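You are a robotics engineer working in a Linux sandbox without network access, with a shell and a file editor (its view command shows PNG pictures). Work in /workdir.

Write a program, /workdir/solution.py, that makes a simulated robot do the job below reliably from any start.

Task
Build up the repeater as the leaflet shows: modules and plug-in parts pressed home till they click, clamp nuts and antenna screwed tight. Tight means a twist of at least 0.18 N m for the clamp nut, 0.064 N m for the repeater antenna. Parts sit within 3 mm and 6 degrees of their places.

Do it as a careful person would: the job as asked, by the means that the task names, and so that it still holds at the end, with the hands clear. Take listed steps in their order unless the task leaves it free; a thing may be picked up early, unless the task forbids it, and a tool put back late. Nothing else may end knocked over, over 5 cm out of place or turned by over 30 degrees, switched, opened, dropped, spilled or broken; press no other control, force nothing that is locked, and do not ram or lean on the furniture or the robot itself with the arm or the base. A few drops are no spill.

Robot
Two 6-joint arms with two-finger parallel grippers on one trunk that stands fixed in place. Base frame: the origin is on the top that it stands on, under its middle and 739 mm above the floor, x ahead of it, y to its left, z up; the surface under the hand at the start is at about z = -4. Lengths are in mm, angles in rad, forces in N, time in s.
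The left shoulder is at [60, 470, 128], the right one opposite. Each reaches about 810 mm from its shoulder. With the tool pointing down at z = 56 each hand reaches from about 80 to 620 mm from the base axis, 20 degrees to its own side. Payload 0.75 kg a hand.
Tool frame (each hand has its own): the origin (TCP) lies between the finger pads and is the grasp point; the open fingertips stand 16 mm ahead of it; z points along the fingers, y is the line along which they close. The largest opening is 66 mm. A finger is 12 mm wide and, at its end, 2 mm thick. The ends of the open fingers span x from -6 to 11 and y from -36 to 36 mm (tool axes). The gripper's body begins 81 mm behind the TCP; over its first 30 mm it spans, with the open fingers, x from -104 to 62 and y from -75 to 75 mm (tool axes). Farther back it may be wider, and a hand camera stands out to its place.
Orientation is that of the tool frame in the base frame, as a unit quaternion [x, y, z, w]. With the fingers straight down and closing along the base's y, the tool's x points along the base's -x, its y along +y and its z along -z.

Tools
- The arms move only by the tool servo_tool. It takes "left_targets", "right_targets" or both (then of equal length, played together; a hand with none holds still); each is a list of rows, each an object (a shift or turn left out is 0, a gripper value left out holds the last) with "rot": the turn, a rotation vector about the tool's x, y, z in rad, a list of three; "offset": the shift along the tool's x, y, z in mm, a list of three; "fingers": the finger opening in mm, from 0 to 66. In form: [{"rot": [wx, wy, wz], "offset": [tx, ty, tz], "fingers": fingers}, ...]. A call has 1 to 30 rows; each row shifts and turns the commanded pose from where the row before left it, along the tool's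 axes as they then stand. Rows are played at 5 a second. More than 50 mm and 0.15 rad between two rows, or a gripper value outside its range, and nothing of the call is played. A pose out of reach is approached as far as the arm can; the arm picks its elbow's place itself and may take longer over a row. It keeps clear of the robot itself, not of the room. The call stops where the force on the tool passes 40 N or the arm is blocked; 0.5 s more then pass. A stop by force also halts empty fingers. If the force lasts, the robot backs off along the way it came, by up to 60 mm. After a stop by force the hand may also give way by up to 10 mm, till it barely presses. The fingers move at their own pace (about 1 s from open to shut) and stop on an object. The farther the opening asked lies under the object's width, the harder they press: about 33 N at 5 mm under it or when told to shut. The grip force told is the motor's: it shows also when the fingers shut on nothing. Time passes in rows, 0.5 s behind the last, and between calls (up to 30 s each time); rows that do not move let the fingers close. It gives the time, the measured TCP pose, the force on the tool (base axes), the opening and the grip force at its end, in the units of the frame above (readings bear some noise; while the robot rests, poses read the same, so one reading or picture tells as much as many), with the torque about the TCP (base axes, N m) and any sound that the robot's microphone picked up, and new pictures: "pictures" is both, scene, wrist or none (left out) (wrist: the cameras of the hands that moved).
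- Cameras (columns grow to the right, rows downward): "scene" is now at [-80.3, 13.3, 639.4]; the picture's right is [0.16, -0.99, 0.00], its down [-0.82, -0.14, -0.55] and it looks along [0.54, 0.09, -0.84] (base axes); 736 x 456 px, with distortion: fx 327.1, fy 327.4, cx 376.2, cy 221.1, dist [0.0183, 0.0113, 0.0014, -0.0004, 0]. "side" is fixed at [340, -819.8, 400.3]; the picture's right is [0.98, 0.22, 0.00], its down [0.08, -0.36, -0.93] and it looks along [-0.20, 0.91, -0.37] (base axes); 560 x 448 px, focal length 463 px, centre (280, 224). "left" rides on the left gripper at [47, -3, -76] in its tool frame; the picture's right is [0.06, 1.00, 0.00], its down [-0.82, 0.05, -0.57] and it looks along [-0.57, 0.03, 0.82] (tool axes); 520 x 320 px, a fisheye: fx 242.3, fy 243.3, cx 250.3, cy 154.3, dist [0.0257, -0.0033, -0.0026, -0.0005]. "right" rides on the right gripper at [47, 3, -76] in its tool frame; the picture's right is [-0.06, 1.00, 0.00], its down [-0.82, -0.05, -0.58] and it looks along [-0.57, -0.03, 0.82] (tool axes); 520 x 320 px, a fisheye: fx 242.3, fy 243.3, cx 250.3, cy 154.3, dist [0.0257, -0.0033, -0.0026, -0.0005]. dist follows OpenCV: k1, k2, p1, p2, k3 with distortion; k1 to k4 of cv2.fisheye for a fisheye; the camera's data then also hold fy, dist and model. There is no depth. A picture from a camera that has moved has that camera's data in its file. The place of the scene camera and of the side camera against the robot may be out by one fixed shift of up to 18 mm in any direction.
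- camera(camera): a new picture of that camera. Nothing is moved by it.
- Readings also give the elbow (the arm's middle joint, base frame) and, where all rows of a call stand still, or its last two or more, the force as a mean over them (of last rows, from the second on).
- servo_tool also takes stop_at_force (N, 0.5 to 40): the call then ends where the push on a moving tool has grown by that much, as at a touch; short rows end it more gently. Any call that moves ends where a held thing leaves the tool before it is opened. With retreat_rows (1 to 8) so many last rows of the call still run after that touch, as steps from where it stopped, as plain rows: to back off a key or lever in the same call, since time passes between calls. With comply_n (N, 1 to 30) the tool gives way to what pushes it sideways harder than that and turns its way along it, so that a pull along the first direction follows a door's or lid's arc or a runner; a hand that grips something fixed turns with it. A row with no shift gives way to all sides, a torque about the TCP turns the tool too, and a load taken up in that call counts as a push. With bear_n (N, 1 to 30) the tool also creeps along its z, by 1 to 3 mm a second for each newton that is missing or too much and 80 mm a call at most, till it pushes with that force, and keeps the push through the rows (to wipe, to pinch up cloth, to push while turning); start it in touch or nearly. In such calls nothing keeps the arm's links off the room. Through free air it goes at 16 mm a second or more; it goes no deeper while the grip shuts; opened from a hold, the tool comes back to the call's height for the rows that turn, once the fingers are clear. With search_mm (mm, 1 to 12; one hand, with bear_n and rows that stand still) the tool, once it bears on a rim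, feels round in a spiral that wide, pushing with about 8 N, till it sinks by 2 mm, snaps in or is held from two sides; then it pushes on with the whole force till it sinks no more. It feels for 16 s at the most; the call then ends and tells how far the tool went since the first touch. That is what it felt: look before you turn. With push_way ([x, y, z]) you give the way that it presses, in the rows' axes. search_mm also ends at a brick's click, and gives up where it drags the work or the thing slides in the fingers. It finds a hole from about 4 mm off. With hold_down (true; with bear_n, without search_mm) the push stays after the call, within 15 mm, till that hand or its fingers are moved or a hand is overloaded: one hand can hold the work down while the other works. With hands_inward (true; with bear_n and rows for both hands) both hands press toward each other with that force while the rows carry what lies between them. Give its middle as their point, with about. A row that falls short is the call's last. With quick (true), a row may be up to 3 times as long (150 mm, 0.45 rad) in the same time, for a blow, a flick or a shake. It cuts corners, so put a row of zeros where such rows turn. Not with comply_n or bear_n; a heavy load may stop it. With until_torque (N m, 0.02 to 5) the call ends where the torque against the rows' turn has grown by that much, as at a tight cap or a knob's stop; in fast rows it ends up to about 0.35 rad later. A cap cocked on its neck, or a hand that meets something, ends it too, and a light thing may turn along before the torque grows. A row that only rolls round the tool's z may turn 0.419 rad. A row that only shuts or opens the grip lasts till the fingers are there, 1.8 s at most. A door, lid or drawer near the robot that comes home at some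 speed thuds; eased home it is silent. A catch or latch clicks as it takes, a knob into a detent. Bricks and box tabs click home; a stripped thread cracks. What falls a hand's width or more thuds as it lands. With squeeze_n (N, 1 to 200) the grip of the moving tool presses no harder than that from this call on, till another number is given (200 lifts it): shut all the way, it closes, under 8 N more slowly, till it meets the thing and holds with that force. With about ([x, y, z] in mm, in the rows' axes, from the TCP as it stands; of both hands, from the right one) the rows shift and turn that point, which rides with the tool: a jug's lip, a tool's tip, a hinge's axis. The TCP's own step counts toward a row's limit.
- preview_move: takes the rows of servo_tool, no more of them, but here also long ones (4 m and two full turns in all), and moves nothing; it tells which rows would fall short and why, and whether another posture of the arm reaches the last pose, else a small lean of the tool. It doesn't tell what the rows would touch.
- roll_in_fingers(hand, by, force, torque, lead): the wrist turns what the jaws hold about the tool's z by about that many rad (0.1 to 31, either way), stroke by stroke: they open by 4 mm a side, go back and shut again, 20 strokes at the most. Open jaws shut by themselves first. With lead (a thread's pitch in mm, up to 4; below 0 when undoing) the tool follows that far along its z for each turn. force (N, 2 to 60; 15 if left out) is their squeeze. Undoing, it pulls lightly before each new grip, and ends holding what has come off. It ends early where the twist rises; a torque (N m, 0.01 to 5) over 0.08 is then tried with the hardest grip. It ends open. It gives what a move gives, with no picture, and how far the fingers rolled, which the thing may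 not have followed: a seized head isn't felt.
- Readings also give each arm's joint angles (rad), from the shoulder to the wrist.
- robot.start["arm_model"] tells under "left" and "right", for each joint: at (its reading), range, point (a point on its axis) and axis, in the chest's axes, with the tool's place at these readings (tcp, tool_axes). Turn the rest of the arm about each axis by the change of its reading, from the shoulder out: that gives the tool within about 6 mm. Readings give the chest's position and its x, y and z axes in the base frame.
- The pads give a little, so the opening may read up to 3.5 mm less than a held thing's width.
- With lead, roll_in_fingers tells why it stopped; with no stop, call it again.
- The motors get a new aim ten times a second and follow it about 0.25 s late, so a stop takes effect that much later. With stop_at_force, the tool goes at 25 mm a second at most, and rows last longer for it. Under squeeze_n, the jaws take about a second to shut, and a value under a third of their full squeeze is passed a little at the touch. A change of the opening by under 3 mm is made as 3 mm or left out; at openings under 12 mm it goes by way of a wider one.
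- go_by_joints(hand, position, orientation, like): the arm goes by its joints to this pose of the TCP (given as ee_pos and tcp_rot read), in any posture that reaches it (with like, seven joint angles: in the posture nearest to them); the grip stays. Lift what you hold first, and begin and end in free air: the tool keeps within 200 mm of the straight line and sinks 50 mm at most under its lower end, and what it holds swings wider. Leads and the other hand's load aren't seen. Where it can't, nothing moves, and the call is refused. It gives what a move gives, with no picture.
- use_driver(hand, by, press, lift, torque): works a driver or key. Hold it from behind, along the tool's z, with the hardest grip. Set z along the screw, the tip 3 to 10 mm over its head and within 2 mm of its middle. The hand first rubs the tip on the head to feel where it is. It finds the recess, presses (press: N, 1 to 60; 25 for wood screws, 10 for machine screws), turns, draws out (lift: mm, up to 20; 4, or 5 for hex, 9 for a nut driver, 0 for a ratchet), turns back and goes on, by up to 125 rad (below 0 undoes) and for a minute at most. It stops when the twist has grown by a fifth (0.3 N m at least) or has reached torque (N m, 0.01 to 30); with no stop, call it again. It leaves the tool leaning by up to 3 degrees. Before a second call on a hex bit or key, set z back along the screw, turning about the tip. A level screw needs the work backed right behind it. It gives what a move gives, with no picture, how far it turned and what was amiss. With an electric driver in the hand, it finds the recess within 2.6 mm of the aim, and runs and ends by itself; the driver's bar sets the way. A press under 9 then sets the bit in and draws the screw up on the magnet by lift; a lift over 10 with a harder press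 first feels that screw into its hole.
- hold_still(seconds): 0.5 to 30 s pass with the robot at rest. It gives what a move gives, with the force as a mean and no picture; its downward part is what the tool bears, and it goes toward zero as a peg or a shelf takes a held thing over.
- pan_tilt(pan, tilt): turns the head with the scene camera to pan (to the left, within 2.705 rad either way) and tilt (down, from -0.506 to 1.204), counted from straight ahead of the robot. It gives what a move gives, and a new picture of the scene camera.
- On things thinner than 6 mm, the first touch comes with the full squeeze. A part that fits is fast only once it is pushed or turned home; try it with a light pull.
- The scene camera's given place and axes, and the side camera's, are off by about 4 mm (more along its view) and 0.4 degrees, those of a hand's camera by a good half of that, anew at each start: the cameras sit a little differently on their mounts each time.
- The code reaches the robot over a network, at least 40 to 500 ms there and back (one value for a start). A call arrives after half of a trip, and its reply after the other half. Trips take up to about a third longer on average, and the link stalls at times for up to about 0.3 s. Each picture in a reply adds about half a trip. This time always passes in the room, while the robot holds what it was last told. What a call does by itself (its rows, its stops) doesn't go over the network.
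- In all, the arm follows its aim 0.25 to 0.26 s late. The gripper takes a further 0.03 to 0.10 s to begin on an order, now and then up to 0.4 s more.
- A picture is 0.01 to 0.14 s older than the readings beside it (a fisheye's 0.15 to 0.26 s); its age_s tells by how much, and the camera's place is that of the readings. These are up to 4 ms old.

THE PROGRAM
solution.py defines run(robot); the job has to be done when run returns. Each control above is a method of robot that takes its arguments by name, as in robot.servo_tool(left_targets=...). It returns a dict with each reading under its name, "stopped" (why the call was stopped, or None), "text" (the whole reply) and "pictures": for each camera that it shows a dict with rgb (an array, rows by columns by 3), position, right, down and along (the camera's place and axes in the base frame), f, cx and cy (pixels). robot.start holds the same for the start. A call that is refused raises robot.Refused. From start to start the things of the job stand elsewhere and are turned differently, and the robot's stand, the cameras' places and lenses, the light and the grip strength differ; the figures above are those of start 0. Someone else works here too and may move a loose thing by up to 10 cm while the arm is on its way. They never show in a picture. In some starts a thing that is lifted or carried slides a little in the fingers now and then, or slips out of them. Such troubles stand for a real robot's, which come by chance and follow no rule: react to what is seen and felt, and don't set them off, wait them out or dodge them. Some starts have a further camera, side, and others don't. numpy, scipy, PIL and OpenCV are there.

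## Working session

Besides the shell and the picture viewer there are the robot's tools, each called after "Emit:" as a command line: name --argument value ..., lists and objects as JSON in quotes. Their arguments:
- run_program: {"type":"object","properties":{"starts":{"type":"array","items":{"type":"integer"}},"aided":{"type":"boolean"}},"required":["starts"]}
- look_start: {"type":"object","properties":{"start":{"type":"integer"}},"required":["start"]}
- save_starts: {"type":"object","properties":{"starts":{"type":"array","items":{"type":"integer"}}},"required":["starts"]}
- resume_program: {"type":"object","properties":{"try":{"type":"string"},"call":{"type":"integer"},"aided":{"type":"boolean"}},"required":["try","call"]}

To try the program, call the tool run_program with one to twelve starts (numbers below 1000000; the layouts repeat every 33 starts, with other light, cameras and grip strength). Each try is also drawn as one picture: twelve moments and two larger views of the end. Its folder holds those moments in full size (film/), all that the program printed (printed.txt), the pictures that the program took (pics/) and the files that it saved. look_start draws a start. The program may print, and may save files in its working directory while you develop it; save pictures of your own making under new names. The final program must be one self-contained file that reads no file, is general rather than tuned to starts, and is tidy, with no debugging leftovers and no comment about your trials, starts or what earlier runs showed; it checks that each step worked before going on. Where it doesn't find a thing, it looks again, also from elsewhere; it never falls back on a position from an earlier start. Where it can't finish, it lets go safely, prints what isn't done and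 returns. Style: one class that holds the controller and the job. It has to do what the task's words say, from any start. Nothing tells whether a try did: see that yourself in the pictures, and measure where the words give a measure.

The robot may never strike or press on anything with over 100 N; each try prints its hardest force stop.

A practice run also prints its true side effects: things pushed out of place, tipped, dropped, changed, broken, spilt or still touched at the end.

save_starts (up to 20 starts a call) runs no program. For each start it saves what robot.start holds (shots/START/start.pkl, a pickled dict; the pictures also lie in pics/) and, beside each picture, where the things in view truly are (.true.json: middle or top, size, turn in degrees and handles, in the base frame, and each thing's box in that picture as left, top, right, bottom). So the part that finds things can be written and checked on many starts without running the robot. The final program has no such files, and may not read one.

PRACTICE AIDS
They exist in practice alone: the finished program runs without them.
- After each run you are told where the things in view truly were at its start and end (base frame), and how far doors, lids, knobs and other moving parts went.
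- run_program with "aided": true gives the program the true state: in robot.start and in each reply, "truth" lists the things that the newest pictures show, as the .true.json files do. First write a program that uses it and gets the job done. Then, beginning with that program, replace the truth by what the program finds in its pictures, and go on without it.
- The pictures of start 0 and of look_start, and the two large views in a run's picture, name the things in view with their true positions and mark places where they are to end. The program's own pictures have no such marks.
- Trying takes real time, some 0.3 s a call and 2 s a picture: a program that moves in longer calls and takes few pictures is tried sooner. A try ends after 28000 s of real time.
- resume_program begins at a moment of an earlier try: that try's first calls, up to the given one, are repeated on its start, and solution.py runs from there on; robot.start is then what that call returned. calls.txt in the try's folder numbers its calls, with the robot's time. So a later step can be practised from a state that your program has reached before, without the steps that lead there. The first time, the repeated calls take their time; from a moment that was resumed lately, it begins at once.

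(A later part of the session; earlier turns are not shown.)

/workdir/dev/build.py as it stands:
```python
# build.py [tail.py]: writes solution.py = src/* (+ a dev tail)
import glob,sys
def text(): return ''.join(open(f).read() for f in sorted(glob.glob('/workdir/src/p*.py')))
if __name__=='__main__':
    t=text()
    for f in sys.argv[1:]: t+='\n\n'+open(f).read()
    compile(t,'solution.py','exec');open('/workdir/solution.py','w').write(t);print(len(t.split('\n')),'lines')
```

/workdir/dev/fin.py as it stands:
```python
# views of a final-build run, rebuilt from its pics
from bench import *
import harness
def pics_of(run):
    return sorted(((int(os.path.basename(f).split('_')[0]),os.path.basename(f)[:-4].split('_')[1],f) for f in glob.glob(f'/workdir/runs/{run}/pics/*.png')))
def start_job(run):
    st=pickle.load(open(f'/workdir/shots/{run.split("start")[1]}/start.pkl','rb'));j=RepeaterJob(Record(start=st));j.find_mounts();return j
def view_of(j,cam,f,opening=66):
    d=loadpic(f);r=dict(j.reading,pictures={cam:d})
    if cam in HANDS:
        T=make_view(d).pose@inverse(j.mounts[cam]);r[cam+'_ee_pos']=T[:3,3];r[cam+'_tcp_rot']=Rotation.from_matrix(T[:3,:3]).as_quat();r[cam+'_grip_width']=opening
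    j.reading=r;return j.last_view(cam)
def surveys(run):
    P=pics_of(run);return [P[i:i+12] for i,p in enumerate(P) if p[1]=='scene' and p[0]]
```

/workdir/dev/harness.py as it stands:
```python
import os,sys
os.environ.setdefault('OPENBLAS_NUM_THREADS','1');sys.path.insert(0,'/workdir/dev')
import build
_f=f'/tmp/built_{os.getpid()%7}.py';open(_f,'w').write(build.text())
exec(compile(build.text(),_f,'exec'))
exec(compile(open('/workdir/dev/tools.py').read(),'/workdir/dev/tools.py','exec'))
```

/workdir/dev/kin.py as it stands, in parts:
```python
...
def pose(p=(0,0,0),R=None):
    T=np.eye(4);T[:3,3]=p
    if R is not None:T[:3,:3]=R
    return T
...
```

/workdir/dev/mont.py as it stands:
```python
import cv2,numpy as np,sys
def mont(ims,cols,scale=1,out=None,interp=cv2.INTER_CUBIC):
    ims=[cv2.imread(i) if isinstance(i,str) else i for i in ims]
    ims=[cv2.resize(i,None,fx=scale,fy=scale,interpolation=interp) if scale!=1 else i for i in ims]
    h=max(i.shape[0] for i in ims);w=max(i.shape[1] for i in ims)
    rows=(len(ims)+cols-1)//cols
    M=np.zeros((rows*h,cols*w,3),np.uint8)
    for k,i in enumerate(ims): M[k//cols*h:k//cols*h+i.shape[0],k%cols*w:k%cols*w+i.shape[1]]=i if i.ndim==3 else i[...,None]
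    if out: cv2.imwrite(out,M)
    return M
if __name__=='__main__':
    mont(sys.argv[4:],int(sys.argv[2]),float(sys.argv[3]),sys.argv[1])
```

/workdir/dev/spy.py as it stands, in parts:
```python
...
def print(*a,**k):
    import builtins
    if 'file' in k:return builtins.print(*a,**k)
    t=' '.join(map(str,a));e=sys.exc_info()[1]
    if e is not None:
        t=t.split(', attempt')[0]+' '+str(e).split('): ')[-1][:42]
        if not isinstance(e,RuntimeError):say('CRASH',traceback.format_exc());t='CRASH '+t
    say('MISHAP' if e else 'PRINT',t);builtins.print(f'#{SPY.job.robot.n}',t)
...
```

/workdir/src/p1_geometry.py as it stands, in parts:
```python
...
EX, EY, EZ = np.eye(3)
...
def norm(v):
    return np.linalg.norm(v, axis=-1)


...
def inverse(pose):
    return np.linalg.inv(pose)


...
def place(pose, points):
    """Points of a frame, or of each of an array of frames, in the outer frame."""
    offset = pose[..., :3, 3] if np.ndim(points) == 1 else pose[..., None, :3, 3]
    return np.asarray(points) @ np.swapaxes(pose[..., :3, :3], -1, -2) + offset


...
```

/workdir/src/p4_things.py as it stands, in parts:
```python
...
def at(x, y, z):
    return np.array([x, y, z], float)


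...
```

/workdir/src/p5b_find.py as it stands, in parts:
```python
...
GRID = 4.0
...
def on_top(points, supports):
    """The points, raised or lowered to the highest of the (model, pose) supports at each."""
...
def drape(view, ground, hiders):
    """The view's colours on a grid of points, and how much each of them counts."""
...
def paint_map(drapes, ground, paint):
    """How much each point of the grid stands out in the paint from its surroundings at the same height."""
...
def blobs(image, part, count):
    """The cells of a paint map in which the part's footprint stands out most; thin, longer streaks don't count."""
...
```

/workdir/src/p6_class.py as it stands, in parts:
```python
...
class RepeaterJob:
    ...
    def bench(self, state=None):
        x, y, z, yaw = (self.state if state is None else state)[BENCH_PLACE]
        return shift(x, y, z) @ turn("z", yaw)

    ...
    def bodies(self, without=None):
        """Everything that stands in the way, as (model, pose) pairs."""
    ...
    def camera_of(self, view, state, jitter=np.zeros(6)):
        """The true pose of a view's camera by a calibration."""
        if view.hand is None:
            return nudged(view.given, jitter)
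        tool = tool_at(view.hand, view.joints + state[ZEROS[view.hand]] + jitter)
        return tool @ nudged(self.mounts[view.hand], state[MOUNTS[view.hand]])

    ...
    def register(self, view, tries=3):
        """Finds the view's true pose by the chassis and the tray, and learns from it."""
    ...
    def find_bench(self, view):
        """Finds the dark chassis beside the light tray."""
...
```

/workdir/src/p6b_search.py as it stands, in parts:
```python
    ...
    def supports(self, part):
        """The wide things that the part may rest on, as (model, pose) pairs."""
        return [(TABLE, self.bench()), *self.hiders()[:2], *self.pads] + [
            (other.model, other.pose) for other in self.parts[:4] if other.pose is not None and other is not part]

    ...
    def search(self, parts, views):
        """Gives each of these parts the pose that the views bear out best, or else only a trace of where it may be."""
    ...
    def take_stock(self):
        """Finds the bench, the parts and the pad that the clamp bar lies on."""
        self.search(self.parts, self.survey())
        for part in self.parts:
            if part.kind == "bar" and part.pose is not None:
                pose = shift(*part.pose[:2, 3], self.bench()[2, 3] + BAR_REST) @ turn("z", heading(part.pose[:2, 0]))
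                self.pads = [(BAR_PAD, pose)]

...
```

```bash
cd /workdir && cat src/p9_job.py; cat src/p6b_search.py
```

```text
    # ------------------------------------------------------------ the whole job

    def back_off(self):
        """After a mishap: frees the busy hand, and sets down what it holds."""
        hand, part = self.busy, self.held
        if hand is None:
            return
        self.relax(hand)
        if part and self.opening(hand) < 3:
            part.pose, self.held = self.tool(hand) @ self.grip, None
            middle = place(part.pose, part.middle)
            part.pose[:3, 3] += on_top(middle[None], self.supports(part))[0] + 10 * EZ - middle
        elif part and self.clicked:
            self.let_go(hand, 0)
        close = self.room_at(hand, self.joints(hand), self.opening(hand), self.bodies()) < 10
        if self.held:
            if close:
                self.glide(hand, leaned(hand, shift(z=part.lift - 10) @ self.tool(hand)), 6)
            self.lay_down(part, hand)
        elif close:
            self.fingers(hand, min(self.opening(hand) + 4, OPEN))
            self.glide(hand, leaned(hand, self.tool(hand) @ shift(z=-STANDOFF)), 6)

    def set_aside(self, part):
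        """Moves a loose part into the open; gives whether there was a way to."""
        move = self.plan(part, aside=True)
        if move:
            self.pick(part, move)
            self.put(part, move.hand, move.stop)
        return bool(move)

    def uncover(self, part):
        """Sets loose parts that lie on this one, or on its trace, aside; gives whether there were any."""
        moved = False
        for other in self.parts:
            pose = part.trace if part.pose is None else part.pose
            if other is part or other.seated or other.pose is None or pose is None:
                continue
            if part.pose is None and np.median(other.size) < 0.7 * np.median(part.size):
                continue
            if (clearance(balls_at(other.pose, other.balls), [(part.model, pose)]) < 12
                    and self.inspect(other, []) and (part.pose is None or lies_on(other, part))):
                moved |= self.set_aside(other)
        return moved

    def fetch(self, part):
        """Takes the part up so that it can be seated, if need be by way of the table; gives the hand."""
        for _ in range(7):
            move = self.plan(part)
            if move is None:
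                self.drag(part)
                self.locate(part)
                continue
            self.pick(part, move)
            if move.stop is None:
                return move.hand
            self.put(part, move.hand, move.stop)
        raise RuntimeError("no grasp leads to its place")

    def install(self, part):
        """Takes a part from wherever it is to its seat and makes it fast."""
        if not self.clicked:
            self.uncover(part)
            self.locate(part)
            if self.uncover(part) or (not part.sure and self.set_aside(part)):
                self.locate(part)
            if not self.in_seat(part):
                self.insert(part, self.fetch(part))
        if part.kind in TORQUES:
            self.screw(part)
        elif part.kind != "bar" and not self.clicked:
            self.press(part)
        part.pose, part.seated, self.clicked = self.chassis() @ part.seat, True, False

    def attempt(self, what, step, *arguments):
        """Does a step, and anew after each mishap; gives whether it got done."""
        for count in range(ATTEMPTS):
            try:
                if count:
                    self.back_off()
                step(*arguments)
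                return True
            except (RuntimeError, ValueError, IndexError, cv2.error, self.robot.Refused) as trouble:
                print(f"{what}, attempt {count + 1}: {trouble}")
        return False

    def withdraw(self):
        self.back_off()
        self.park()

    def build(self):
        """Fits the parts in the leaflet's order, as far as it gets, and takes the hands away."""
        self.find_mounts()
        if self.attempt("looking round", self.take_stock):
            for part in self.parts:
                if not self.attempt(part.name, self.install, part):
                    break
        if not self.attempt("withdrawing", self.withdraw):
            print("Not done: taking the hands away.")
        undone = [part.name for part in self.parts if not part.seated]
        print(f"Not done: {', '.join(undone)}." if undone else "The repeater is built up.")


def run(robot):
    RepeaterJob(robot).build()


    # ------------------------------------------------------------ finding the parts

    def supports(self, part):
        """The wide things that the part may rest on, as (model, pose) pairs."""
        return [(TABLE, self.bench()), *self.hiders()[:2], *self.pads] + [
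            (other.model, other.pose) for other in self.parts[:4] if other.pose is not None and other is not part]

    def is_taken(self, part, pose):
        """Whether the part's middle would lie in the body of one that is already fast."""
        fast = [(Record(boxes=other.model.boxes[:1]), other.pose) for other in self.parts if other.seated]
        return clearance(balls_at(pose, np.r_[part.middle, 1][None]), fast) < 0

    def feet(self, part, point):
        """Points near this one at each height at which the part may rest there."""
        around = point + max(0.4 * np.median(part.size), 12) * np.array([0 * EX, EX, -EX, EY, -EY])
        levels = on_top(around, self.supports(part))[:, 2]
        if part.kind == "bar":
            return [at(*point[:2], z) for z in np.unique([levels.max(), *self.bench()[2, 3] + (0, BAR_REST)])]
        stacked = np.maximum(levels, on_top(around, self.hiders(part))[:, 2])
        return [at(*point[:2], z) for z in np.unique([*levels, stacked[0], stacked.max()])]

    def survey(self):
        """Looks the whole bench over with the head's camera and the hands', each time from other sides."""
        self.park()
        self.command("pan_tilt", pan=0.1, tilt=1.1)
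        scene, again = self.last_view("scene"), self.state[BENCH_PLACE].any()
        if again:
            self.register(scene)
        elif not self.find_bench(scene):
            raise RuntimeError("the chassis and the tray are not seen")
        views = []
        for hand, outlooks in OUTLOOKS.items():
            for x, y, bearing in outlooks + again * self.dice.uniform(-50, 50, np.shape(outlooks)):
                views.append(self.look_at([hand], place(self.bench(), at(x, y, 10)), 300, bearing=bearing * DEG))
        for view in filter(None, views):
            view.pose = self.camera_of(view, self.state)
        return [scene, *filter(None, views)]

    def search(self, parts, views):
        """Gives each of these parts the pose that the views bear out best, or else only a trace of where it may be."""
        lasts = {part.name: [] if part.pose is None else [part.pose] for part in parts}
        for part in parts:
            part.pose = None
        x, y = np.meshgrid(np.arange(-600, 720, GRID), np.arange(-420, 360, GRID))
        ground = on_top(place(self.bench(), np.dstack([x, y, 0 * x])), self.supports(parts[0]))
        parts = sorted(parts, key=lambda part: (part.size.max() < 100, part.holder is None, PAINTS[part.paint] is None,
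                                                -part.size.max()))
        for height, group in itertools.groupby(parts, lambda part: 22 if part.size.max() > 100 else 8):
            drapes = [drape(view, ground + height * EZ, self.bodies()[1:]) for view in views]
            for part in group:
                hints = [place(pose, part.middle) for pose in lasts[part.name]]
                hints += [] if part.holder is None else [place(self.tray(), part.holder)]
                hints = [np.unravel_index(norm((ground - point)[..., :2]).argmin(), x.shape) for point in hints]
                others = [(other.model, other.pose) for other in self.parts if other.pose is not None
                          and (PAINTS[part.paint] is None or other.paint == part.paint)]
                image = sum(paint_map(drapes, ground, tint) for tint in part.tints)
                rounds = rings(views, drapes, ground, image, part, 4) if part.kind in ("nut", "knob") else []
                cells = [(i, j) for i, j in hints + rounds + blobs(image, part, 24)
                         if all(norm(ground[i, j, :2] - point[:2]) > 22 for point in part.ruled_out)
                         and clearance(np.r_[ground[i, j] + height * EZ, 0][None], others) > 2]
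                best, part.trace = 0.4, shift(*ground[cells[0]]) @ part.rests[0] if cells else None
                for (rank, (i, j)), choice in itertools.product(enumerate(cells), range(min(len(views), 2))):
                    if best > 0.84 - 0.005 * rank:
                        break
                    view = views[np.argsort([-weights[i - 2:i + 3, j - 2:j + 3].sum() for _, weights in drapes])[choice]]
                    result = recognise([view], part, self.feet(part, ground[i, j]), 1.3 * height, self.hiders(part),
                                       lasts[part.name] if (i, j) in hints[:1] else ())
                    if PAINTS[part.paint] is None and len(views) > 2 and 0.4 < result.belief < 0.8:
                        others = [other for other in views if other is not view]
                        result.belief = second_opinion(others, part, result, self.hiders(part))
                    merit = result.belief - 0.005 * rank + 0.2 * ((i, j) in hints and result.belief > 0.55)
                    if merit > best and not self.is_taken(part, result.pose):
                        best, part.pose = merit + 0.04, result.pose
                for view in views:
                    view.slopes.clear()

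    def take_stock(self):
        """Finds the bench, the parts and the pad that the clamp bar lies on."""
        self.search(self.parts, self.survey())
        for part in self.parts:
            if part.kind == "bar" and part.pose is not None:
                pose = shift(*part.pose[:2, 3], self.bench()[2, 3] + BAR_REST) @ turn("z", heading(part.pose[:2, 0]))
                self.pads = [(BAR_PAD, pose)]

    def inspect(self, part, views):
        """Looks closely at a part, from more sides till it is clear how it lies; gives the belief in that, if any."""
        looks, sides, belief = [], [], 0.0
        standing = self.chassis() @ part.seat @ shift(z=part.proud)
        for count in range(5):
            point = place(part.pose, part.middle)
            toward = unit(min((shoulder - point for shoulder in SHOULDERS.values()), key=norm)) - 1.3 * sum(sides)
            aslant = max(unit(part.sides @ part.pose[:3, :3].T), key=lambda side: side[:2] @ toward[:2] - 9 * (side[2] < 0.2))
            sides.append(aslant if count or on_end(part, part.pose) else EZ)
            view = self.look_at(HANDS, point, 125 + part.size.max() / 2, sides[-1], without=part)
            if view is None:
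                break
            looks.append(view)
            guesses = [pose for pose in (part.pose, standing) if norm(place(pose, part.middle) - point) < 30]
            result = recognise(looks[-3:], part, self.feet(part, point), 14, self.hiders(part), guesses)
            belief = result.belief * (not self.is_taken(part, result.pose))
            if belief < min(0.36 + 0.1 * count, 0.54):
                break
            part.pose = result.pose
            part.sure = result.sure or self.in_seat(part)
            if part.sure and belief > (self.enough_for(part) if count else 0.78):
                self.check_neighbours(part, view)
                return belief
        views += looks[-1:]
        return belief * (belief > 0.56)

    def enough_for(self, part):
        """The belief that settles where a part is. Much on the bench is grey, so a grey part needs more."""
        return 0.56 if part.sure and (PAINTS[part.paint] or self.in_seat(part)) else 0.68

    def check_neighbours(self, part, view):
        """Brings the poses of the other loose parts in a close view up to date."""
        for other in self.parts:
            if other is part or other.seated or other.pose is None or norm((other.pose - view.pose)[:3, 3]) > 260:
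                continue
            last, result = other.pose, refit([view], other, other.pose, RESTING * 1.5, self.hiders(other))
            if result.sought[0] > 20 and result.share > 0.55:
                other.pose = result.pose
            elif result.sought[0] > 20 and result.share < 0.3:
                self.search([other], [view])
                if other.pose is None or norm((other.pose - last)[:3, 3]) > 130:
                    other.pose = last

    def locate(self, part):
        """Finds a part: where it was last, else nearby, else anywhere. A weak find counts if there is no better one."""
        views, last, finds = [], part.pose, [(0.0, None)]

        def confirmed():
            point, belief = place(part.pose, part.middle), self.inspect(part, views)
            if belief > self.enough_for(part):
                part.ruled_out.clear()
                return True
            part.ruled_out.append(point)
            finds.append((belief, part.pose))
            return False

        def found(tries):
            for _ in range(tries * bool(views)):
                self.search([part], views)
                if part.pose is None or confirmed():
                    return part.pose is not None
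            return False

        if last is not None:
            if confirmed():
                return
            if not finds[-1][0]:
                part.ruled_out.pop()
            point = on_top(place(last, part.middle[None]), self.supports(part))[0]
            views += filter(None, [self.look_at(HANDS, point, 260, bearing=bearing) for bearing in (-1.6, 1.6)])
            if found(2):
                return
        views = self.survey()
        if found(2):
            return
        self.search([other for other in self.parts if not other.seated], views)
        if not found(3):
            part.ruled_out = part.ruled_out[2:] if part.pose is not None else []
            _, part.pose = max(finds, key=lambda find: find[0])
            if part.pose is None:
                raise RuntimeError("it is not seen")
```

```bash
cd /workdir && ls runs/040_start484/pics | grep png | head -30 | tr '\n' ' '; grep -l "from fin" dev/*.py; cat dev/bench.py | head -70
```

```text
000_left.png 000_right.png 000_scene.png 000_side.png 009_scene.png 010_right.png 011_right.png 013_right.png 014_right.png 016_right.png 021_left.png 023_left.png 026_left.png 027_left.png 029_left.png 030_left.png 032_left.png 036_left.png 037_left.png 045_left.png 046_left.png 048_left.png 056_left.png 057_left.png 059_left.png 066_left.png 068_left.png 069_left.png 077_left.png 078_left.png dev/t90.py
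dev/t91.py
dev/t92.py
from harness import *
import re,glob
def job_of(d):
    j=RepeaterJob(Record(start=None));j.state=np.r_[d['state'],0,0,0][:34]
    for p,(T,s) in zip(j.parts,d['parts']):p.pose,p.seated=T,s
    return j
def truths(run):
    f=f'/tmp/tr_{run}.pkl'
    if not os.path.exists(f):pickle.dump([r.get('truth') for _,_,r in readlog(run) if 'refused' not in r],open(f,'wb'))
    return pickle.load(open(f,'rb'))
def true_at(TR,n,name,back=1):
    w=name.split();out={}
    for T in TR[max(n+1-back,0):n+1]:
        for t in T or []:
            if w[-1] in t['name'] and (w[0] in t['name'] or w[-1]=='fuse'):out[tuple(t['centre'])]=t
    return list(out.values())
def runs(pat):return sorted(os.path.basename(f) for p in pat.split(',') for f in glob.glob(f'/workdir/runs/{p}*'))
def job_at(run,n=None):
    ns=sorted(int(os.path.basename(f)[:-4]) for f in glob.glob(f'/workdir/runs/{run}/snap/*'));n=ns[-1] if n is None else max(k for k in ns if k<=n)
    j=RepeaterJob(Record(start=[r for _,_,r in readlog(run) if 'refused' not in r][n]));restore(j,f'{run}/snap/{n}.pkl');return j
def named(j,name):return [p for p in j.parts if name in p.name][0]
_J=[]
def quick_job(d):
    if not _J:_J.append(RepeaterJob(Record(start=None)))
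    j=_J[0];j.state=np.r_[d['state'],0,0,0][:34];j.held=None
    for p,(T,s) in zip(j.parts,d['parts']):p.pose,p.seated=T,s
    return j
```

```bash
cd /workdir/dev && cat t90.py | head -30; cat > u1.py <<'E'
from fin import *
import time
run=sys.argv[1];j=start_job(run);S=surveys(run)[0]
views=[]
for n,cam,f in S:
    v=view_of(j,cam,f)
    print(n,cam,j.find_bench(v) if cam=='scene' else j.register(v));views.append(v)
for v in views[1:]:v.pose=j.camera_of(v,j.state)
j.survey=lambda:views
j.take_stock()
for p in j.parts:
    print(p.name,None if p.pose is None else (place(inverse(j.bench())@p.pose,p.middle).round(),place(p.pose,p.middle).round(),p.pose[2,:3].round(1)))
pickle.dump(dict(state=j.state,parts=[(p.pose,p.seated) for p in j.parts],pads=[p for _,p in j.pads],reading={k:v for k,v in j.reading.items() if k!='pictures'}),open(f'/tmp/s_{run}.pkl','wb'))
print(j.state.round(3))
E
python u1.py 040_start484
```

```text
from fin import *
run='034_start346';j=start_job(run);SV=surveys(run);out=[]
B=lambda p,T:place(inverse(j.bench())@T,p.middle).round()
for k,S in enumerate(SV):
    if k==2:
        for p in j.parts[:16]:p.seated=True;p.pose=j.chassis()@p.seat
    V=[]
    for n,cam,f in S:
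        v=view_of(j,cam,f);V.append(v);v.n=n
        ok=j.find_bench(v) if not j.state[BENCH_PLACE].any() else j.register(v)
    for v in V[1:]:v.pose=j.camera_of(v,j.state)
    if k==0:
        j.survey=lambda:V;j.take_stock()
        for p in j.parts[5:7]+j.parts[9:10]+j.parts[16:]:print(p.name,None if p.pose is None else B(p,p.pose))
    out.append(dict(views=[slim(v) for v in V],state=j.state.copy(),parts=[(p.pose,p.seated) for p in j.parts],pads=j.pads))
close=[]
for n,cam,f in pics_of(run):
    if n in (879,976,1008,1011,1038):v=view_of(j,cam,f);v.n=n;j.register(v);close.append(slim(v))
pickle.dump((out,close),open('/workdir/dev/s346.pkl','wb'))
print([S[0][0] for S in SV],place(inverse(j.bench()),at(451,-340,3)))
9 scene True
10 right True
11 right True
13 right True
14 right True
16 right True
21 left True
23 left True
26 left True
27 left True
29 left False
30 left False
power module (array([-305.,   36.,   16.]), array([417., 313.,  17.]), array([-1., -0.,  0.]))
receiver module (array([-197.,  -89.,   16.]), array([289., 207.,  18.]), array([ 1., -0., -0.]))
control module (array([-462.,  103.,   16.]), array([486., 469.,  18.]), array([ 1., -0., -0.]))
transmitter module (array([-35., -13.,  42.]), array([363.,  44.,  44.]), array([-0., -0., -1.]))
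clamp bar (array([  16., -115.,   17.]), array([260.,  -5.,  19.]), array([ 0., -0.,  1.]))
left clamp nut (array([ 63., 112.,   7.]), array([487., -56.,   9.]), array([ 0., -0.,  1.]))
right clamp nut (array([413., 138.,   7.]), array([ 508., -406.,    9.]), array([-0., -0.,  1.]))
orange link (array([ 443., -164.,    6.]), array([ 205., -432.,    7.]), array([ 0., -1., -0.]))
white link (array([ 119., -178.,    5.]), array([ 196., -107.,    7.]), array([ 0., -1.,  0.]))
black link (array([ 261., -160.,    6.]), array([ 212., -250.,    7.]), array([ 0., -1., -0.]))
rear fuse (array([341., 151.,   4.]), array([ 521., -334.,    6.]), array([-0., -1., -0.]))
front fuse (array([426., 190.,   5.]), array([ 560., -420.,    6.]), array([-0., -1.,  0.]))
teal crystal (array([ -97., -215.,    6.]), array([162., 109.,   7.]), array([-0., -1.,  0.]))
purple crystal (array([ 298., -301.,    5.]), array([  70., -284.,    7.]), array([-0., -1.,  0.]))
brown crystal (array([120., 121.,   6.]), array([ 495., -114.,    7.]), array([ 0., -1.,  0.]))
pink crystal (array([250., 191.,   5.]), array([ 563., -244.,    7.]), array([ 0., -1., -0.]))
squelch knob (array([184.,  18.,  27.]), array([ 391., -175.,   28.]), array([0., 0., 1.]))
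plan key (array([391., -69.,  31.]), array([ 301., -381.,   32.]), array([ 0., -0.,  1.]))
antenna (array([392.,  86.,  48.]), array([ 456., -385.,   49.]), array([0. , 0.1, 1. ]))
[ -0.01   0.    -0.01   0.04  -0.    -0.08   0.     0.     0.     0.01  -0.01  -0.03   0.11  -2.65  -0.13  -0.    -0.    -0.     1.57  -0.83   0.2   -0.    -0.01   0.   375.72   8.75   1.52  -1.59
  -0.59   0.22   0.     0.17   0.07   0.  ]
```

```bash
cd /workdir && cat src/p5b_find.py
```

```text
RESTING, LEANING = np.array([3, 3, 0.9, 0.01, 0.01, 0.08]), np.array([3, 3, 5, 0.2, 0.2, 0.1])
GRID = 4.0


def glance(view, shape, pose, reach, hiders=(), plane=(EX, EY)):
    """Slides a model in a plane by up to the reach; gives the best agreement with the picture, and its pose."""
    line = outline(sight_of(view, shape, pose, hiders=hiders))
    if len(line.pixels) < 8:
        return 0.0, pose
    pitch = 2.0 / np.median(norm(line.flow[:, 0, :3]))
    steps = np.arange(-int(reach / pitch), int(reach / pitch) + 1) * pitch
    slides = np.stack(np.meshgrid(steps, steps), -1).reshape(-1, 2) @ plane
    skip = 1 + len(line.pixels) // 90
    scores = agreement(view, line, np.tensordot(slides @ view.pose[:3, :3], line.flow[::skip, :, :3], (1, 2)), skip)
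    return scores.max() / (line.weights.sum() + 3) * line.unhidden ** 0.5, shift(*slides[scores.argmax()]) @ pose


def markings(views, part, pose, hiders):
    """How well the painted and the bare spots bear out a module's front and its top, each from -1 to 1."""
    points, normals = place(pose, part.spots[:, :3]), part.spots[:, 3:6] @ pose[:3, :3].T
    votes, counts, bare, axes = 0, 1, chroma((100, 96, 88)), abs(part.spots[:, 4:6])
    for view in views:
        pixels, eye = pixels_of(view, points), view.pose[:3, 3]
        seen = (dot(unit(eye - points), normals) > 0.25) & lookup(view.clear, pixels) & unhidden(eye, points, hiders)
        strength = ((chroma(sample(view.rgb, pixels[None])[0]) - bare) / (chroma(PAINTS[part.paint]) - bare)).real
        votes += seen * np.clip((strength - 0.23) / 0.14, -1, 1) * part.spots[:, 6] @ axes
        counts += seen @ axes
    return votes / counts


def plainness(views, part, pose):
    """How well the ends of a nut or knob bear out a pose, from -1 to 1: the top is plain, the underside is not."""
    nutlike, votes = part.kind == "nut", [0.0]
    radii, levels, limit = (np.arange(4.8, 10.6, 0.4), (4, 14), 0.05) if nutlike else (np.arange(-6, 7, 3), (0, 17), 0.65)
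    spokes = np.outer(np.exp(np.arange(32) * np.pi / 16 * 1j), radii)
    for view in views:
        facing = unit(place(inverse(pose), view.pose[:3, 3]) - part.middle)[2]
        points = place(pose, np.dstack([spokes.real, spokes.imag, np.full(spokes.shape, levels[int(facing > 0)])]))
        level = np.log(sample(view.rgb, pixels_of(view, points)).reshape(8, 4, -1, 3).mean((1, 3)) + 8)
        ripple = np.median((level[:, 4:] + level[:, :-4] - 2 * level[:, 2:-2]).max(1))
        if abs(facing) > 0.55:
            votes.append(np.sign(facing) * np.clip(2 - 2 * ripple / limit, -1, 0.3 if nutlike and abs(facing) > 0.95 else 0.8))
    return max(votes, key=abs)


def credit(view, part, pose, hiders):
    """How far a fit is to be believed: less where the paint doesn't keep to its outline or much is hidden."""
    line = outline(sight_of(view, part.model, pose, hiders=hiders))
    own = np.isin(line.paints, [PAINT_NAMES.index(part.paint), *TWO_WAY])
    if not own.any():
        return 0.55 * line.unhidden
    inset = np.clip(2.5 * norm(line.flow[own, :1, :3]), 1.5, 4) * line.normals[own]
    found = chroma(sample(view.rgb, line.pixels[own] + np.array([-inset, inset])))
    if PAINTS[part.paint] is None:
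        return min(1, 0.3 + np.mean(abs(found[0]) < 0.085)) * line.unhidden ** 0.6
    ratio = found / chroma(PAINTS[part.paint])
    within, beyond = np.mean((abs(np.angle(ratio)) < 0.2) & (abs(ratio) > [[0.35], [0.6]]) & (abs(ratio) < 1.45), 1)
    return min(1, 0.3 + 1.4 * within) * min(1, 1.1 - beyond) * line.unhidden ** 0.2


def refit(views, part, pose, spread, hiders=(), tries=2):
    """The part's pose near a guess; the spread is that of shifts of its middle and of turns about it."""
    middle, back = pose @ shift(*part.middle), shift(*-part.middle)

    def sights_at(x):
        errors = shift(*np.r_[x[6:], 0, 0, 0].reshape(-1, 3).T)
        return [sight_of(view, part.model, nudged(middle, x) @ back, error @ view.pose, hiders)
                for view, error in zip(views, errors)]

    root = np.eye(3 + 3 * len(views))
    root[:6, :6] = np.diag(spread) if np.ndim(spread) == 1 else spread
    result = fit(sights_at, root, tries)
    result.pose = nudged(middle, result.x) @ back
    return result


def best_of(views, part, poses, reach, spread, hiders=(), plane=(EX, EY), unlikely=lambda pose: 0):
    """Fits from the few poses that look likeliest at a glance at the last view."""
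    guesses = sorted((glance(views[-1], part.model, pose, reach, hiders, plane) for pose in poses),
                     key=lambda guess: unlikely(guess[1]) - guess[0])
    return [refit(views, part, pose, spread, hiders, 0) for _, pose in guesses[:3 + len(poses) // 15]]


def unsound(part, pose, supports):
    """Whether the part can't rest so: sunk in the bench, on its pins on the table, or with nothing near under it."""
    skin, middle = place(pose, part.balls[:, :3]), place(pose, part.middle)
    # A module may also stick between the walls of its bay.
    under, lowest = np.r_[middle + (skin - middle) * (1.15 if part.kind == "module" else 0.9), [middle]], skin[:, 2].min()
    borne = lowest - on_top(under, supports)[:, 2] < 6 + BAR_REST * (part.kind == "bar")
    low, high = part.model.boxes[0]
    core = balls_at(pose, np.array(list(itertools.product(*zip(low + 3.5, high - 3.5), [0]))))
    on_pins = part.kind in FLAT_PLUGS and pose[2, 2] > 0.8
    sunk = any((shape is TABLE and lowest < frame[2, 3] + (9 if on_pins else -3))
               or ((shape is CHASSIS or shape is TRAY) and clearance(core, [(shape, frame)]) < -1) for shape, frame in supports)
    return sunk or not (borne[-1] or (borne[:-1] & borne[-2::-1]).any())


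def on_end(part, pose):
    return abs(pose[2, part.size.argmax()]) > 0.8


def propped(part, pose):
    """Poses in which the part leans on something with one of its four sides."""
    pivot = shift(*part.middle)
    poses = np.array([pose @ pivot @ turn("xyz"[axis], angle) @ inverse(pivot)
                      for axis in np.argsort(abs(pose[2, :3]))[:2] for angle in (-0.55, 0.55)])
    levels = place(np.r_[[pose], poses], part.balls[:, :3])[..., 2].min(1)
    return shift(z=0.8 * (levels[0] - levels[1:])) @ poses


def recognise(views, part, feet, reach, hiders=(), guesses=()):
    """The likeliest way for the part to rest near one of some points on its supports, or near a guess.

    The result's belief tells how well the pictures bear it out, and sure whether they tell its ends apart.
    """
    flips, poses = {"module": "xyz", "nut": "x", "knob": "x"}.get(part.kind, ""), []
    step = np.clip(0.045 * norm(views[-1].pose[:3, 3] - feet[0]) / part.size.max(), 0.05, 0.3)
    for foot, rest in itertools.product(feet, part.rests[::1 + (part.kind in ("module", "knob"))] + part.stands):
        turns = max(len(part.twins) if abs(rest[2, 2]) > 0.9 else 1, 2 if flips else 1)
        poses += list(shift(*foot) @ turn("z", np.arange(0, 6.28 / turns, step)) @ rest)

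    def flatness(pose):
        return max(((pose @ part.twins)[:, 2, :3] @ rest[2, :3]).max() for rest in part.rests)

    def unlikely(pose):
        return 0.15 * (part.holder is None and flatness(pose) < 0.7)

    def merit(result):
        result.belief = result.share * max(credit(view, part, result.pose, hiders) for view in views)
        result.belief *= 0.5 if unsound(part, result.pose, hiders) else min(0.3 + result.sought.sum() / 13, 1)
        return result.belief * result.sought.sum() / (result.sought.sum() + 4) - unlikely(result.pose)

    def ends(result):
        if part.kind == "module":
            return markings(views, part, result.pose, hiders)
        return np.full(2, plainness(views, part, result.pose))

    best = max(best_of(views, part, poses, reach, RESTING, hiders, unlikely=unlikely), key=merit)
    best = max(best, *(refit(views, part, pose, RESTING, hiders) for pose in (*guesses, best.pose)), key=merit)
    if 0.4 * (not guesses) < best.belief < 0.8:
        poses = [*guesses, best.pose, *(propped(part, best.pose) if guesses else ())]
        leaning = max((refit(views, part, pose, LEANING, hiders, 3) for pose in poses), key=merit)
        best = leaning if leaning.belief > best.belief + 0.12 else best
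    told = not flips
    if flips:
        body = part.model.boxes[0][:, 2].mean()
        pivot = shift(z=body if tipped(best.pose) else min(part.middle[2], body))
        results = [best] + [refit(views, part, best.pose @ pivot @ turn(axis, np.pi) @ inverse(pivot), RESTING, hiders, 1)
                            for axis in flips]
        best = max(results, key=lambda result: merit(result) + 0.15 * ends(result).sum())
        collared = part.kind == "nut" and tipped(best.pose) and merit(best) > min(map(merit, results)) + 0.08
        told = collared or ends(best).min() > 0.45
    plain = flatness(best.pose) > 0.97 and part.kind != "antenna" and not on_end(part, best.pose)
    best.sure = told and (plain or len(views) > 1)
    return best


def second_opinion(views, part, result, hiders):
    """The belief in a fit to one view, averaged with how well the three best of these other views bear it out."""
    around = place(result.pose, part.middle) + np.array([[(x, y, 4) for x in (-6, 0, 6)] for y in (-6, 0, 6)])
    views = sorted(views, key=lambda view: -drape(view, around, hiders)[1].sum())[:3]
    check = refit(views, part, result.pose, RESTING, hiders, 0)
    support = (check.found.sum() + 8 * result.share) / (check.sought.sum() + 8)
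    return result.belief * (1 + support / result.share) / 2


def on_top(points, supports):
    """The points, raised or lowered to the highest of the (model, pose) supports at each."""
    level = np.full(points.shape[:-1], -np.inf)
    for shape, pose in supports:
        own, flat = place(inverse(pose), points), np.argsort(abs(pose[2, :3]))[:2]
        for box in shape.boxes:
            over = ((own[..., flat] > box[0, flat]) & (own[..., flat] < box[1, flat])).all(-1)
            level[over] = np.maximum(level[over], place(pose, box)[:, 2].max())
    return np.concatenate([points[..., :2], level[..., None]], -1)


def lies_on(upper, lower):
    """Whether one part lies higher than another and reaches over it."""
    def overlaps(part, other):
        core = place(part.pose, part.middle + 0.75 * (part.balls[:, :3] - part.middle))
        return np.isfinite(on_top(core, [(other.model, other.pose)])[:, 2]).any()

    return (place(upper.pose, upper.middle)[2] > place(lower.pose, lower.middle)[2] + 2
            and (overlaps(upper, lower) or overlaps(lower, upper)))


def drape(view, ground, hiders):
    """The view's colours on a grid of points, and how much each of them counts."""
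    points = place(inverse(view.pose), ground)
    pixels = project(view, points)
    seen = lookup(view.clear, pixels) & (points[..., 2] > 0)
    seen[seen] = unhidden(view.pose[:3, 3], ground[seen], hiders)
    steepness = (view.pose[2, 3] - ground[..., 2]) / norm(points)
    return sample(view.rgb, pixels), np.float32(seen * np.maximum(steepness - 0.3, 0) * (300 / norm(points)) ** 2)


def paint_map(drapes, ground, paint):
    """How much each point of the grid stands out in the paint from its surroundings at the same height."""
    total, tiers = 0, np.rint(ground[..., 2] - ground[..., 2].min())
    gain = np.where((tiers == TRAY_AT[2]) & (paint == "light"), 4, 1)
    plain = PAINTS[paint] is None or paint in ("beige", "brown")
    for colours, weights in drapes:
        level = np.float32(likeness(colours, paint))
        for tier, limit in itertools.product(np.unique(tiers), (np.inf, 1, 0.5) if plain else ()):
            some = np.float32((tiers == tier) & (weights > 0) & (abs(level) < limit))
            level -= (tiers == tier) * cv2.blur(level * some, (31, 31)) / (cv2.blur(some, (31, 31)) + 1e-4)
        greyness = np.clip(1.8 - 14 * abs(chroma(colours)), 0, 1) if PAINTS[paint] is None else 1
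        total += weights * greyness * np.clip(gain * level, 0, 1.5)
    return total / (sum(weights for _, weights in drapes) + 0.01)


def peaks(score, width):
    """The cells that are the highest within a width, the best first."""
    cells = np.argwhere((score == ndimage.maximum_filter(score, width)) & (score > 0.06))
    return [tuple(cell) for cell in cells[np.argsort(-score[tuple(cells.T)])]]


def blobs(image, part, count):
    """The cells of a paint map in which the part's footprint stands out most; thin, longer streaks don't count."""
    width, length = np.sort(part.size)[1:] / 2 / GRID
    x, y = np.mgrid[(slice(-int(length) - 4, int(length) + 5),) * 2]
    yaws = np.arange(0, np.pi, min(0.2, 0.6 * width / length))[:, None, None]
    along, across = abs(x * np.cos(yaws) + y * np.sin(yaws)), abs(y * np.cos(yaws) - x * np.sin(yaws))
    if part.kind != "module":
        image = image - np.max([cv2.morphologyEx(image, cv2.MORPH_OPEN, np.uint8(line))
                                for line in (along < length + 3.5) & (across < 0.5)], 0)
    score = np.zeros_like(image)
    for out in np.maximum(along - length, across - width):
        inner, ring = out < 0, (out > 1) & (out < 4)
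        score = np.maximum(score, cv2.filter2D(image, -1, inner / inner.sum() - 0.8 * ring / ring.sum()))
    return peaks(score, int(width + length) + 1)[:count]


def rings(views, drapes, ground, image, part, count):
    """The cells in which a standing round part shows best by the rim of its top, which may mirror a lamp."""
    total = np.zeros(image.shape)
    for view, (_, weights) in zip(views, drapes):
        seen = weights > 0
        tops = ground[seen] + part.top * EZ
        centres = pixels_of(view, tops)
        for spoke in turn("z", np.arange(0, 360, 30) * DEG)[:, :3, 0]:
            pixels = pixels_of(view, tops + part.size[0] / 2 * spoke)
            slope = lookup(edge_field(view, "any"), pixels) * (unit(pixels - centres) @ [1, -1j])
            total[seen] += weights[seen] * np.maximum(abs(slope.real) - abs(slope.imag), 0) / 12
    score = total / (sum(weights for _, weights in drapes) + 0.2)
    return peaks(score - cv2.blur(score, (15, 15)) + 0.2 * np.minimum(cv2.blur(image, (5, 5)), 1), 7)[:count]


def find_grip(view, part, tool, grips, expected):
    """How a part sits in the fingers, and whether it has left the grips that it had so far."""
    def merit(result):
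        return result.found.sum() / (result.sought.sum() + 8)

    spread = np.kron(np.eye(2), tool[:3, :3]) * [1.5, 0.6, 1.5, 0.012, 0.02, 0.012]
    stays, grip = max(((refit([view], part, tool @ grip, spread), grip) for grip in grips),
                      key=lambda pair: merit(pair[0]) - 0.004 * pair[0].strain ** 2)
    if stays.share > expected - 0.08 and stays.strain < 2.5:
        return stays, False
    x, z, angle = (a.ravel() for a in np.meshgrid(range(-18, 19, 6), range(-12, 25, 6), np.arange(-24, 25, 8) * DEG))
    pivot = tool @ shift(*PAD)
    poses = pivot @ shift(x, 0, z) @ turn("y", angle) @ shift(*-PAD) @ grip
    poses = poses[(abs(place(inverse(poses), pivot[:3, 3]) - part.middle) < part.size / 2 + 7).all(1)]

    def unlikely(pose):
        step = step_of(inverse(pivot) @ pose @ inverse(grip) @ shift(*PAD))
        return ({"bar": 0.015, "antenna": 0.008}.get(part.kind, 0.004) * norm(step[:3])
                + (1.2 if part.kind == "knob" else 0.4) * norm(step[3:]))

    loose = spread * [2, 1, 2, 1, 2.5, 1]
    slid = best_of([view], part, poses, 3.5, loose, plane=tool[:3, :3:2].T, unlikely=unlikely)
    best = max(stays, *slid, key=lambda result: merit(result) - unlikely(result.pose) + 0.03 * (result is stays))
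    if part.kind in FLAT_PLUGS:
        reverse = refit([view], part, best.pose @ shift(z=part.top) @ turn("y", np.pi), loose)
        best = reverse if merit(reverse) > merit(best) + 0.15 else best
    return best, True


def plumbed(view, part, pose, known):
    """The pose, moved along the line of sight to where the part is if it has at most slid down from a known pose."""
    middle = place(pose, part.middle)
    sight, step = unit(middle - view.pose[:3, 3]), place(known, part.middle) - middle
    weighed = sight * (1, 1, 2 if norm(np.cross(sight, step)) < 2.2 else 0.03)
    return shift(*sight * (weighed @ step) / (weighed @ sight)) @ pose
```

```bash
cd /workdir/dev && cat harness.py | head -60; cat > u2.py <<'E'
from fin import *
import harness
run=sys.argv[1];j=start_job(run);S=surveys(run)[0]
views=[]
for n,cam,f in S:
    v=view_of(j,cam,f);v.n=n
    j.find_bench(v) if cam=='scene' else j.register(v);views.append(v)
for v in views[1:]:v.pose=j.camera_of(v,j.state)
G=j.search.__func__.__globals__;old=G['recognise']
def rec(V,part,*a):
    r=old(V,part,*a);print(part.name,V[0].n,None if r.pose is None else place(inverse(j.bench())@r.pose,part.middle).round(),{k:round(float(v),2) for k,v in vars(r).items() if np.ndim(v)==0 and v is not None});return r
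G['recognise']=rec
j.search(j.parts[:4],views)
E
python u2.py 040_start484
```

```text
import os,sys
os.environ.setdefault('OPENBLAS_NUM_THREADS','1');sys.path.insert(0,'/workdir/dev')
import build
_f=f'/tmp/built_{os.getpid()%7}.py';open(_f,'w').write(build.text())
exec(compile(build.text(),_f,'exec'))
exec(compile(open('/workdir/dev/tools.py').read(),'/workdir/dev/tools.py','exec'))
power module 29 [-305.   36.   16.] {'share': 0.99, 'strain': 0.75, 'belief': 0.99, 'sure': 0.0}
receiver module 27 [-197.  -89.   16.] {'share': 0.94, 'strain': 0.53, 'belief': 0.94, 'sure': 0.0}
control module 30 [-462.  103.   16.] {'share': 0.95, 'strain': 1.78, 'belief': 0.95, 'sure': 0.0}
transmitter module 9 [-186. -448.   30.] {'share': 0.16, 'strain': 1.49, 'belief': 0.05, 'sure': 0.0}
transmitter module 10 [-164. -420.   16.] {'share': 0.0, 'strain': 0.0, 'belief': 0.0, 'sure': 0.0}
transmitter module 23 [-47.  20. 100.] {'share': 0.35, 'strain': 2.43, 'belief': 0.29, 'sure': 0.0}
transmitter module 26 [-35. -13.  42.] {'share': 0.72, 'strain': 0.81, 'belief': 0.63, 'sure': 0.0}
transmitter module 29 [-214.  230.   30.] {'share': 0.07, 'strain': 0.56, 'belief': 0.02, 'sure': 1.0}
transmitter module 26 [-230.  239.   61.] {'share': 0.28, 'strain': 0.86, 'belief': 0.08, 'sure': 0.0}
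transmitter module 30 [-290.  380.   30.] {'share': 0.46, 'strain': 0.2, 'belief': 0.14, 'sure': 0.0}
transmitter module 9 [-268.  358.   59.] {'share': 0.19, 'strain': 0.72, 'belief': 0.06, 'sure': 0.0}
transmitter module 9 [ 271. -450.   60.] {'share': 0.25, 'strain': 1.4, 'belief': 0.08, 'sure': 0.0}
transmitter module 10 [ 256. -420.   16.] {'share': 0.0, 'strain': 0.0, 'belief': 0.0, 'sure': 0.0}
transmitter module 14 [357. 148.  16.] {'share': 0.24, 'strain': 1.0, 'belief': 0.07, 'sure': 0.0}
transmitter module 13 [378. 177.  30.] {'share': 0.1, 'strain': 3.42, 'belief': 0.03, 'sure': 0.0}
transmitter module 16 [477.  48.  30.] {'share': 0.2, 'strain': 0.1, 'belief': 0.13, 'sure': 0.0}
transmitter module 13 [496.  31.  29.] {'share': 0.46, 'strain': 0.77, 'belief': 0.4, 'sure': 0.0}
transmitter module 16 [505. 347.  16.] {'share': 0.18, 'strain': 0.98, 'belief': 0.05, 'sure': 0.0}
transmitter module 26 [488. 350.  16.] {'share': 0.2, 'strain': 0.28, 'belief': 0.06, 'sure': 1.0}
```

```bash
cd /workdir && sed -n 1,140p src/p3_vision.py
```

```text
# ---------------------------------------------------------------- pictures

PAINTS = {
    "red": (128, 42, 36), "blue": (45, 67, 124), "green": (42, 87, 47), "yellow": (176, 142, 33),
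    "orange": (174, 80, 36), "purple": (79, 49, 112), "teal": (42, 113, 112), "pink": (185, 93, 120),
    "brown": (76, 50, 37), "beige": (182, 164, 123), "gold": (176, 150, 102),
    "light": None, "dark": None, "any": None, "warm": None, "glossy": None,
}
PAINT_NAMES = list(PAINTS)
# Bare metal and glossy black may be lighter or darker than what lies beside them.
TWO_WAY = [PAINT_NAMES.index(paint) for paint in ("any", "glossy")]


def make_view(picture):
    """A picture with its lens and the camera's pose as the robot reads it."""
    left, _, right = np.linalg.svd(np.stack([picture[k] for k in ("right", "down", "along")], 1))
    rgb, fisheye = np.asarray(picture["rgb"], np.float32), picture.get("model") == "fisheye"
    v, u = np.indices(rgb.shape[:2])
    return balanced(Record(
        rgb=rgb, pose=pose_of(picture["position"], left @ right),
        focal=np.array([picture["f"], picture.get("fy", picture["f"])]), centre=np.array([picture["cx"], picture["cy"]]),
        dist=np.array(picture.get("dist", np.zeros(5)), float), fisheye=fisheye, slopes={}, leniency=0.3,
        clear=np.hypot(u - picture["cx"], v - picture["cy"]) * fisheye < 1.09 * picture["f"]))


def balanced(view):
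    """Takes the colour cast out of a view, by the grey things on the bench."""
    pixels = np.argwhere(view.clear[::6, ::6])[:, ::-1] * 6
    colours = view.rgb[pixels[:, 1], pixels[:, 0]]
    colours = colours[(rays_of(view, pixels)[:, 2] < -0.5) & (abs(chroma(colours)) < 0.11)
                      & (colours.min(1) > 65) & (colours.max(1) < 250)]
    cast = np.median(colours / colours.mean(1, keepdims=True), 0) if len(colours) > 40 else 1
    view.rgb = cv2.GaussianBlur(view.rgb / cast, (0, 0), 0.7)
    return view


def project(view, points):
    """Pixels of points that are given in the camera's frame."""
    x, y, z = np.moveaxis(points, -1, 0)
    k = view.dist
    if view.fisheye:
        r = np.hypot(x, y) + 1e-9
        angle = np.minimum(np.arctan2(r, z), 1.6)
        a2 = angle * angle
        gain = angle * (1 + a2 * (k[0] + a2 * (k[1] + a2 * (k[2] + a2 * k[3])))) / r
        u, v = x * gain, y * gain
    else:
        x, y = x / np.maximum(z, 1), y / np.maximum(z, 1)
        r2 = np.minimum(x * x + y * y, 3.5)
        gain = 1 + r2 * (k[0] + r2 * (k[1] + r2 * k[4]))
        u = x * gain + 2 * k[2] * x * y + k[3] * (r2 + 2 * x * x)
        v = y * gain + k[2] * (r2 + 2 * y * y) + 2 * k[3] * x * y
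    return np.stack([u, v], -1) * view.focal + view.centre


def pixels_of(view, points):
    return project(view, place(inverse(view.pose), points))


def rays_of(view, pixels):
    """Directions in the base frame along which pixels look."""
    matrix = np.array([[view.focal[0], 0, view.centre[0]], [0, view.focal[1], view.centre[1]], [0, 0, 1]])
    undistort = cv2.fisheye.undistortPoints if view.fisheye else cv2.undistortPoints
    flat = undistort(np.asarray(pixels, float).reshape(-1, 1, 2), matrix, view.dist).reshape(-1, 2)
    return unit(np.c_[flat, np.ones(len(flat))] @ view.pose[:3, :3].T)


def lookup(image, pixels):
    """Values of the nearest pixels; zero outside the image."""
    u, v = np.rint(pixels[..., 0]).astype(int), np.rint(pixels[..., 1]).astype(int)
    inside = (u >= 2) & (v >= 2) & (u < image.shape[1] - 2) & (v < image.shape[0] - 2)
    return image[v * inside, u * inside] * inside


def sample(image, pixels):
    return cv2.remap(image, pixels.astype(np.float32), None, cv2.INTER_LINEAR, borderMode=cv2.BORDER_REPLICATE)


def chroma(rgb):
    """Hue and saturation as a complex number that shading leaves alone."""
    r, g, b = np.moveaxis(np.asarray(rgb, np.float32), -1, 0)
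    return (r - (g + b) / 2 + 0.866j * (g - b)) / (r + g + b + 25)


def likeness(rgb, paint):
    """Is about one higher on the paint than beside it."""
    if paint == "warm":
        return 2 * (chroma(rgb) / chroma(PAINTS["beige"])).real
    if PAINTS[paint] is None:
        light = 3 * np.log(rgb.mean(-1) + 12)
        return -light - 6 * np.clip(abs(chroma(rgb)) - 0.05, 0, 0.25) if paint in ("dark", "glossy") else light
    ratio = chroma(rgb) / chroma(PAINTS[paint])
    return np.clip(1.3 * (ratio.real - 2 * np.maximum(abs(ratio.imag) - 0.1, 0)), 0, 1.2)


# ---------------------------------------------------------------- models

def strokes(start, end, front, back, paint, radius=0.0, spacing=2.5):
    """Samples of an edge that shows while its front face is seen and its back face is not."""
    start, end = np.array(start, float), np.array(end, float)
    length = np.linalg.norm(end - start)
    count = int(np.clip(round(length / spacing), 1, 16))
    points = start + np.outer((np.arange(count) + 0.8) / (count + 0.6), end - start)
    rest = np.r_[unit(end - start), front, back, radius, length / count, PAINT_NAMES.index(paint), 1]
    return np.c_[points, np.tile(rest, (count, 1))]


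def model(*pieces, mirrors=()):
    """Edges to fit, boxes that fill space and those that may screen the edges, of one or more pieces together.

    Mirrors are edges of bare metal walls: while those are upright, they look like the table.
    """
    edges = []
    for piece in pieces:
        others = [box for other in pieces if other is not piece and piece.boxes for box in other.boxes]
        points, others = piece.edges[:, None, :3], np.reshape(others, (-1, 2, 3))
        edges.append(piece.edges[~((points > others[:, 0] - 0.2) & (points < others[:, 1] + 0.2)).all(2).any(1)])
    boxes = [box for piece in pieces for box in piece.boxes]
    return Record(edges=np.vstack(edges), boxes=boxes, screens=boxes * (sum(bool(piece.boxes) for piece in pieces) > 1),
                  radius=norm(np.abs(boxes).max(1)).max() + 2, mirrors=mirrors)


def weighted(piece, weight):
    """The piece, with edges that count more or less than others."""
    piece.edges[:, 15] = weight
    return piece


def mark(corners, paint):
    """A flat patch; its corners run anticlockwise as it is seen."""
    corners = np.array(corners, float)
    normal = unit(np.cross(corners[1] - corners[0], corners[2] - corners[1]))
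    return Record(boxes=[], edges=np.vstack(
        [strokes(a, b, normal, -normal, paint, spacing=2) for a, b in zip(corners, np.roll(corners, -1, 0))]))


def oblong(middle, width, height, paint, across=EX, up=EY):
    return mark([middle + i * width / 2 * across + j * height / 2 * up
                 for i, j in ((-1, -1), (1, -1), (1, 1), (-1, 1))], paint)
```

```bash
cd /workdir/dev && cat > u3.py <<'E'
from fin import *
from mont import mont
run=sys.argv[1];j=start_job(run);S=surveys(run)[0]
views=[]
for n,cam,f in S:
    v=view_of(j,cam,f);v.n=n
    j.find_bench(v) if cam=='scene' else j.register(v);views.append(v)
for v in views[1:]:v.pose=j.camera_of(v,j.state)
part=j.parts[3]
x, y = np.meshgrid(np.arange(-600, 720, GRID), np.arange(-420, 360, GRID))
ground = on_top(place(j.bench(), np.dstack([x, y, 0 * x])), j.supports(part))
drapes = [drape(view, ground + 22 * EZ, j.bodies()[1:]) for view in views]
image = sum(paint_map(drapes, ground, tint) for tint in part.tints)
i,k=np.unravel_index(norm((ground - at(217,349,0))[..., :2]).argmin(), x.shape)
print(part.tints,i,k,[ (v.n,round(float(w[i,k]),2)) for v,(c,w) in zip(views,drapes)])
print(blobs(image,part,24))
col=sum(c*w[...,None] for c,w in drapes)/(sum(w for c,w in drapes)[...,None]+.01)
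T=[cv2.resize(np.uint8(col[::-1,:,::-1]),None,fx=2,fy=2),cv2.resize(np.uint8(np.dstack([image[::-1]*170]*3)),None,fx=2,fy=2)]
T+=[cv2.resize(np.uint8(v.rgb[...,::-1]),(660,390)) for v in views if v.n in(27,9)]
mont(T,2,out='/workdir/v/a.png')
E
python u3.py 040_start484
```

```text
['yellow'] 64 66 [(9, 0.0), (10, 0.0), (11, 0.0), (13, 0.0), (14, 0.0), (16, 0.0), (21, 0.0), (23, 0.0), (26, 0.0), (27, 0.0), (29, 0.0), (30, 0.0)]
[(np.int64(0), np.int64(109)), (np.int64(104), np.int64(143)), (np.int64(169), np.int64(89)), (np.int64(194), np.int64(75)), (np.int64(0), np.int64(214)), (np.int64(144), np.int64(246)), (np.int64(111), np.int64(268)), (np.int64(194), np.int64(271))]
```

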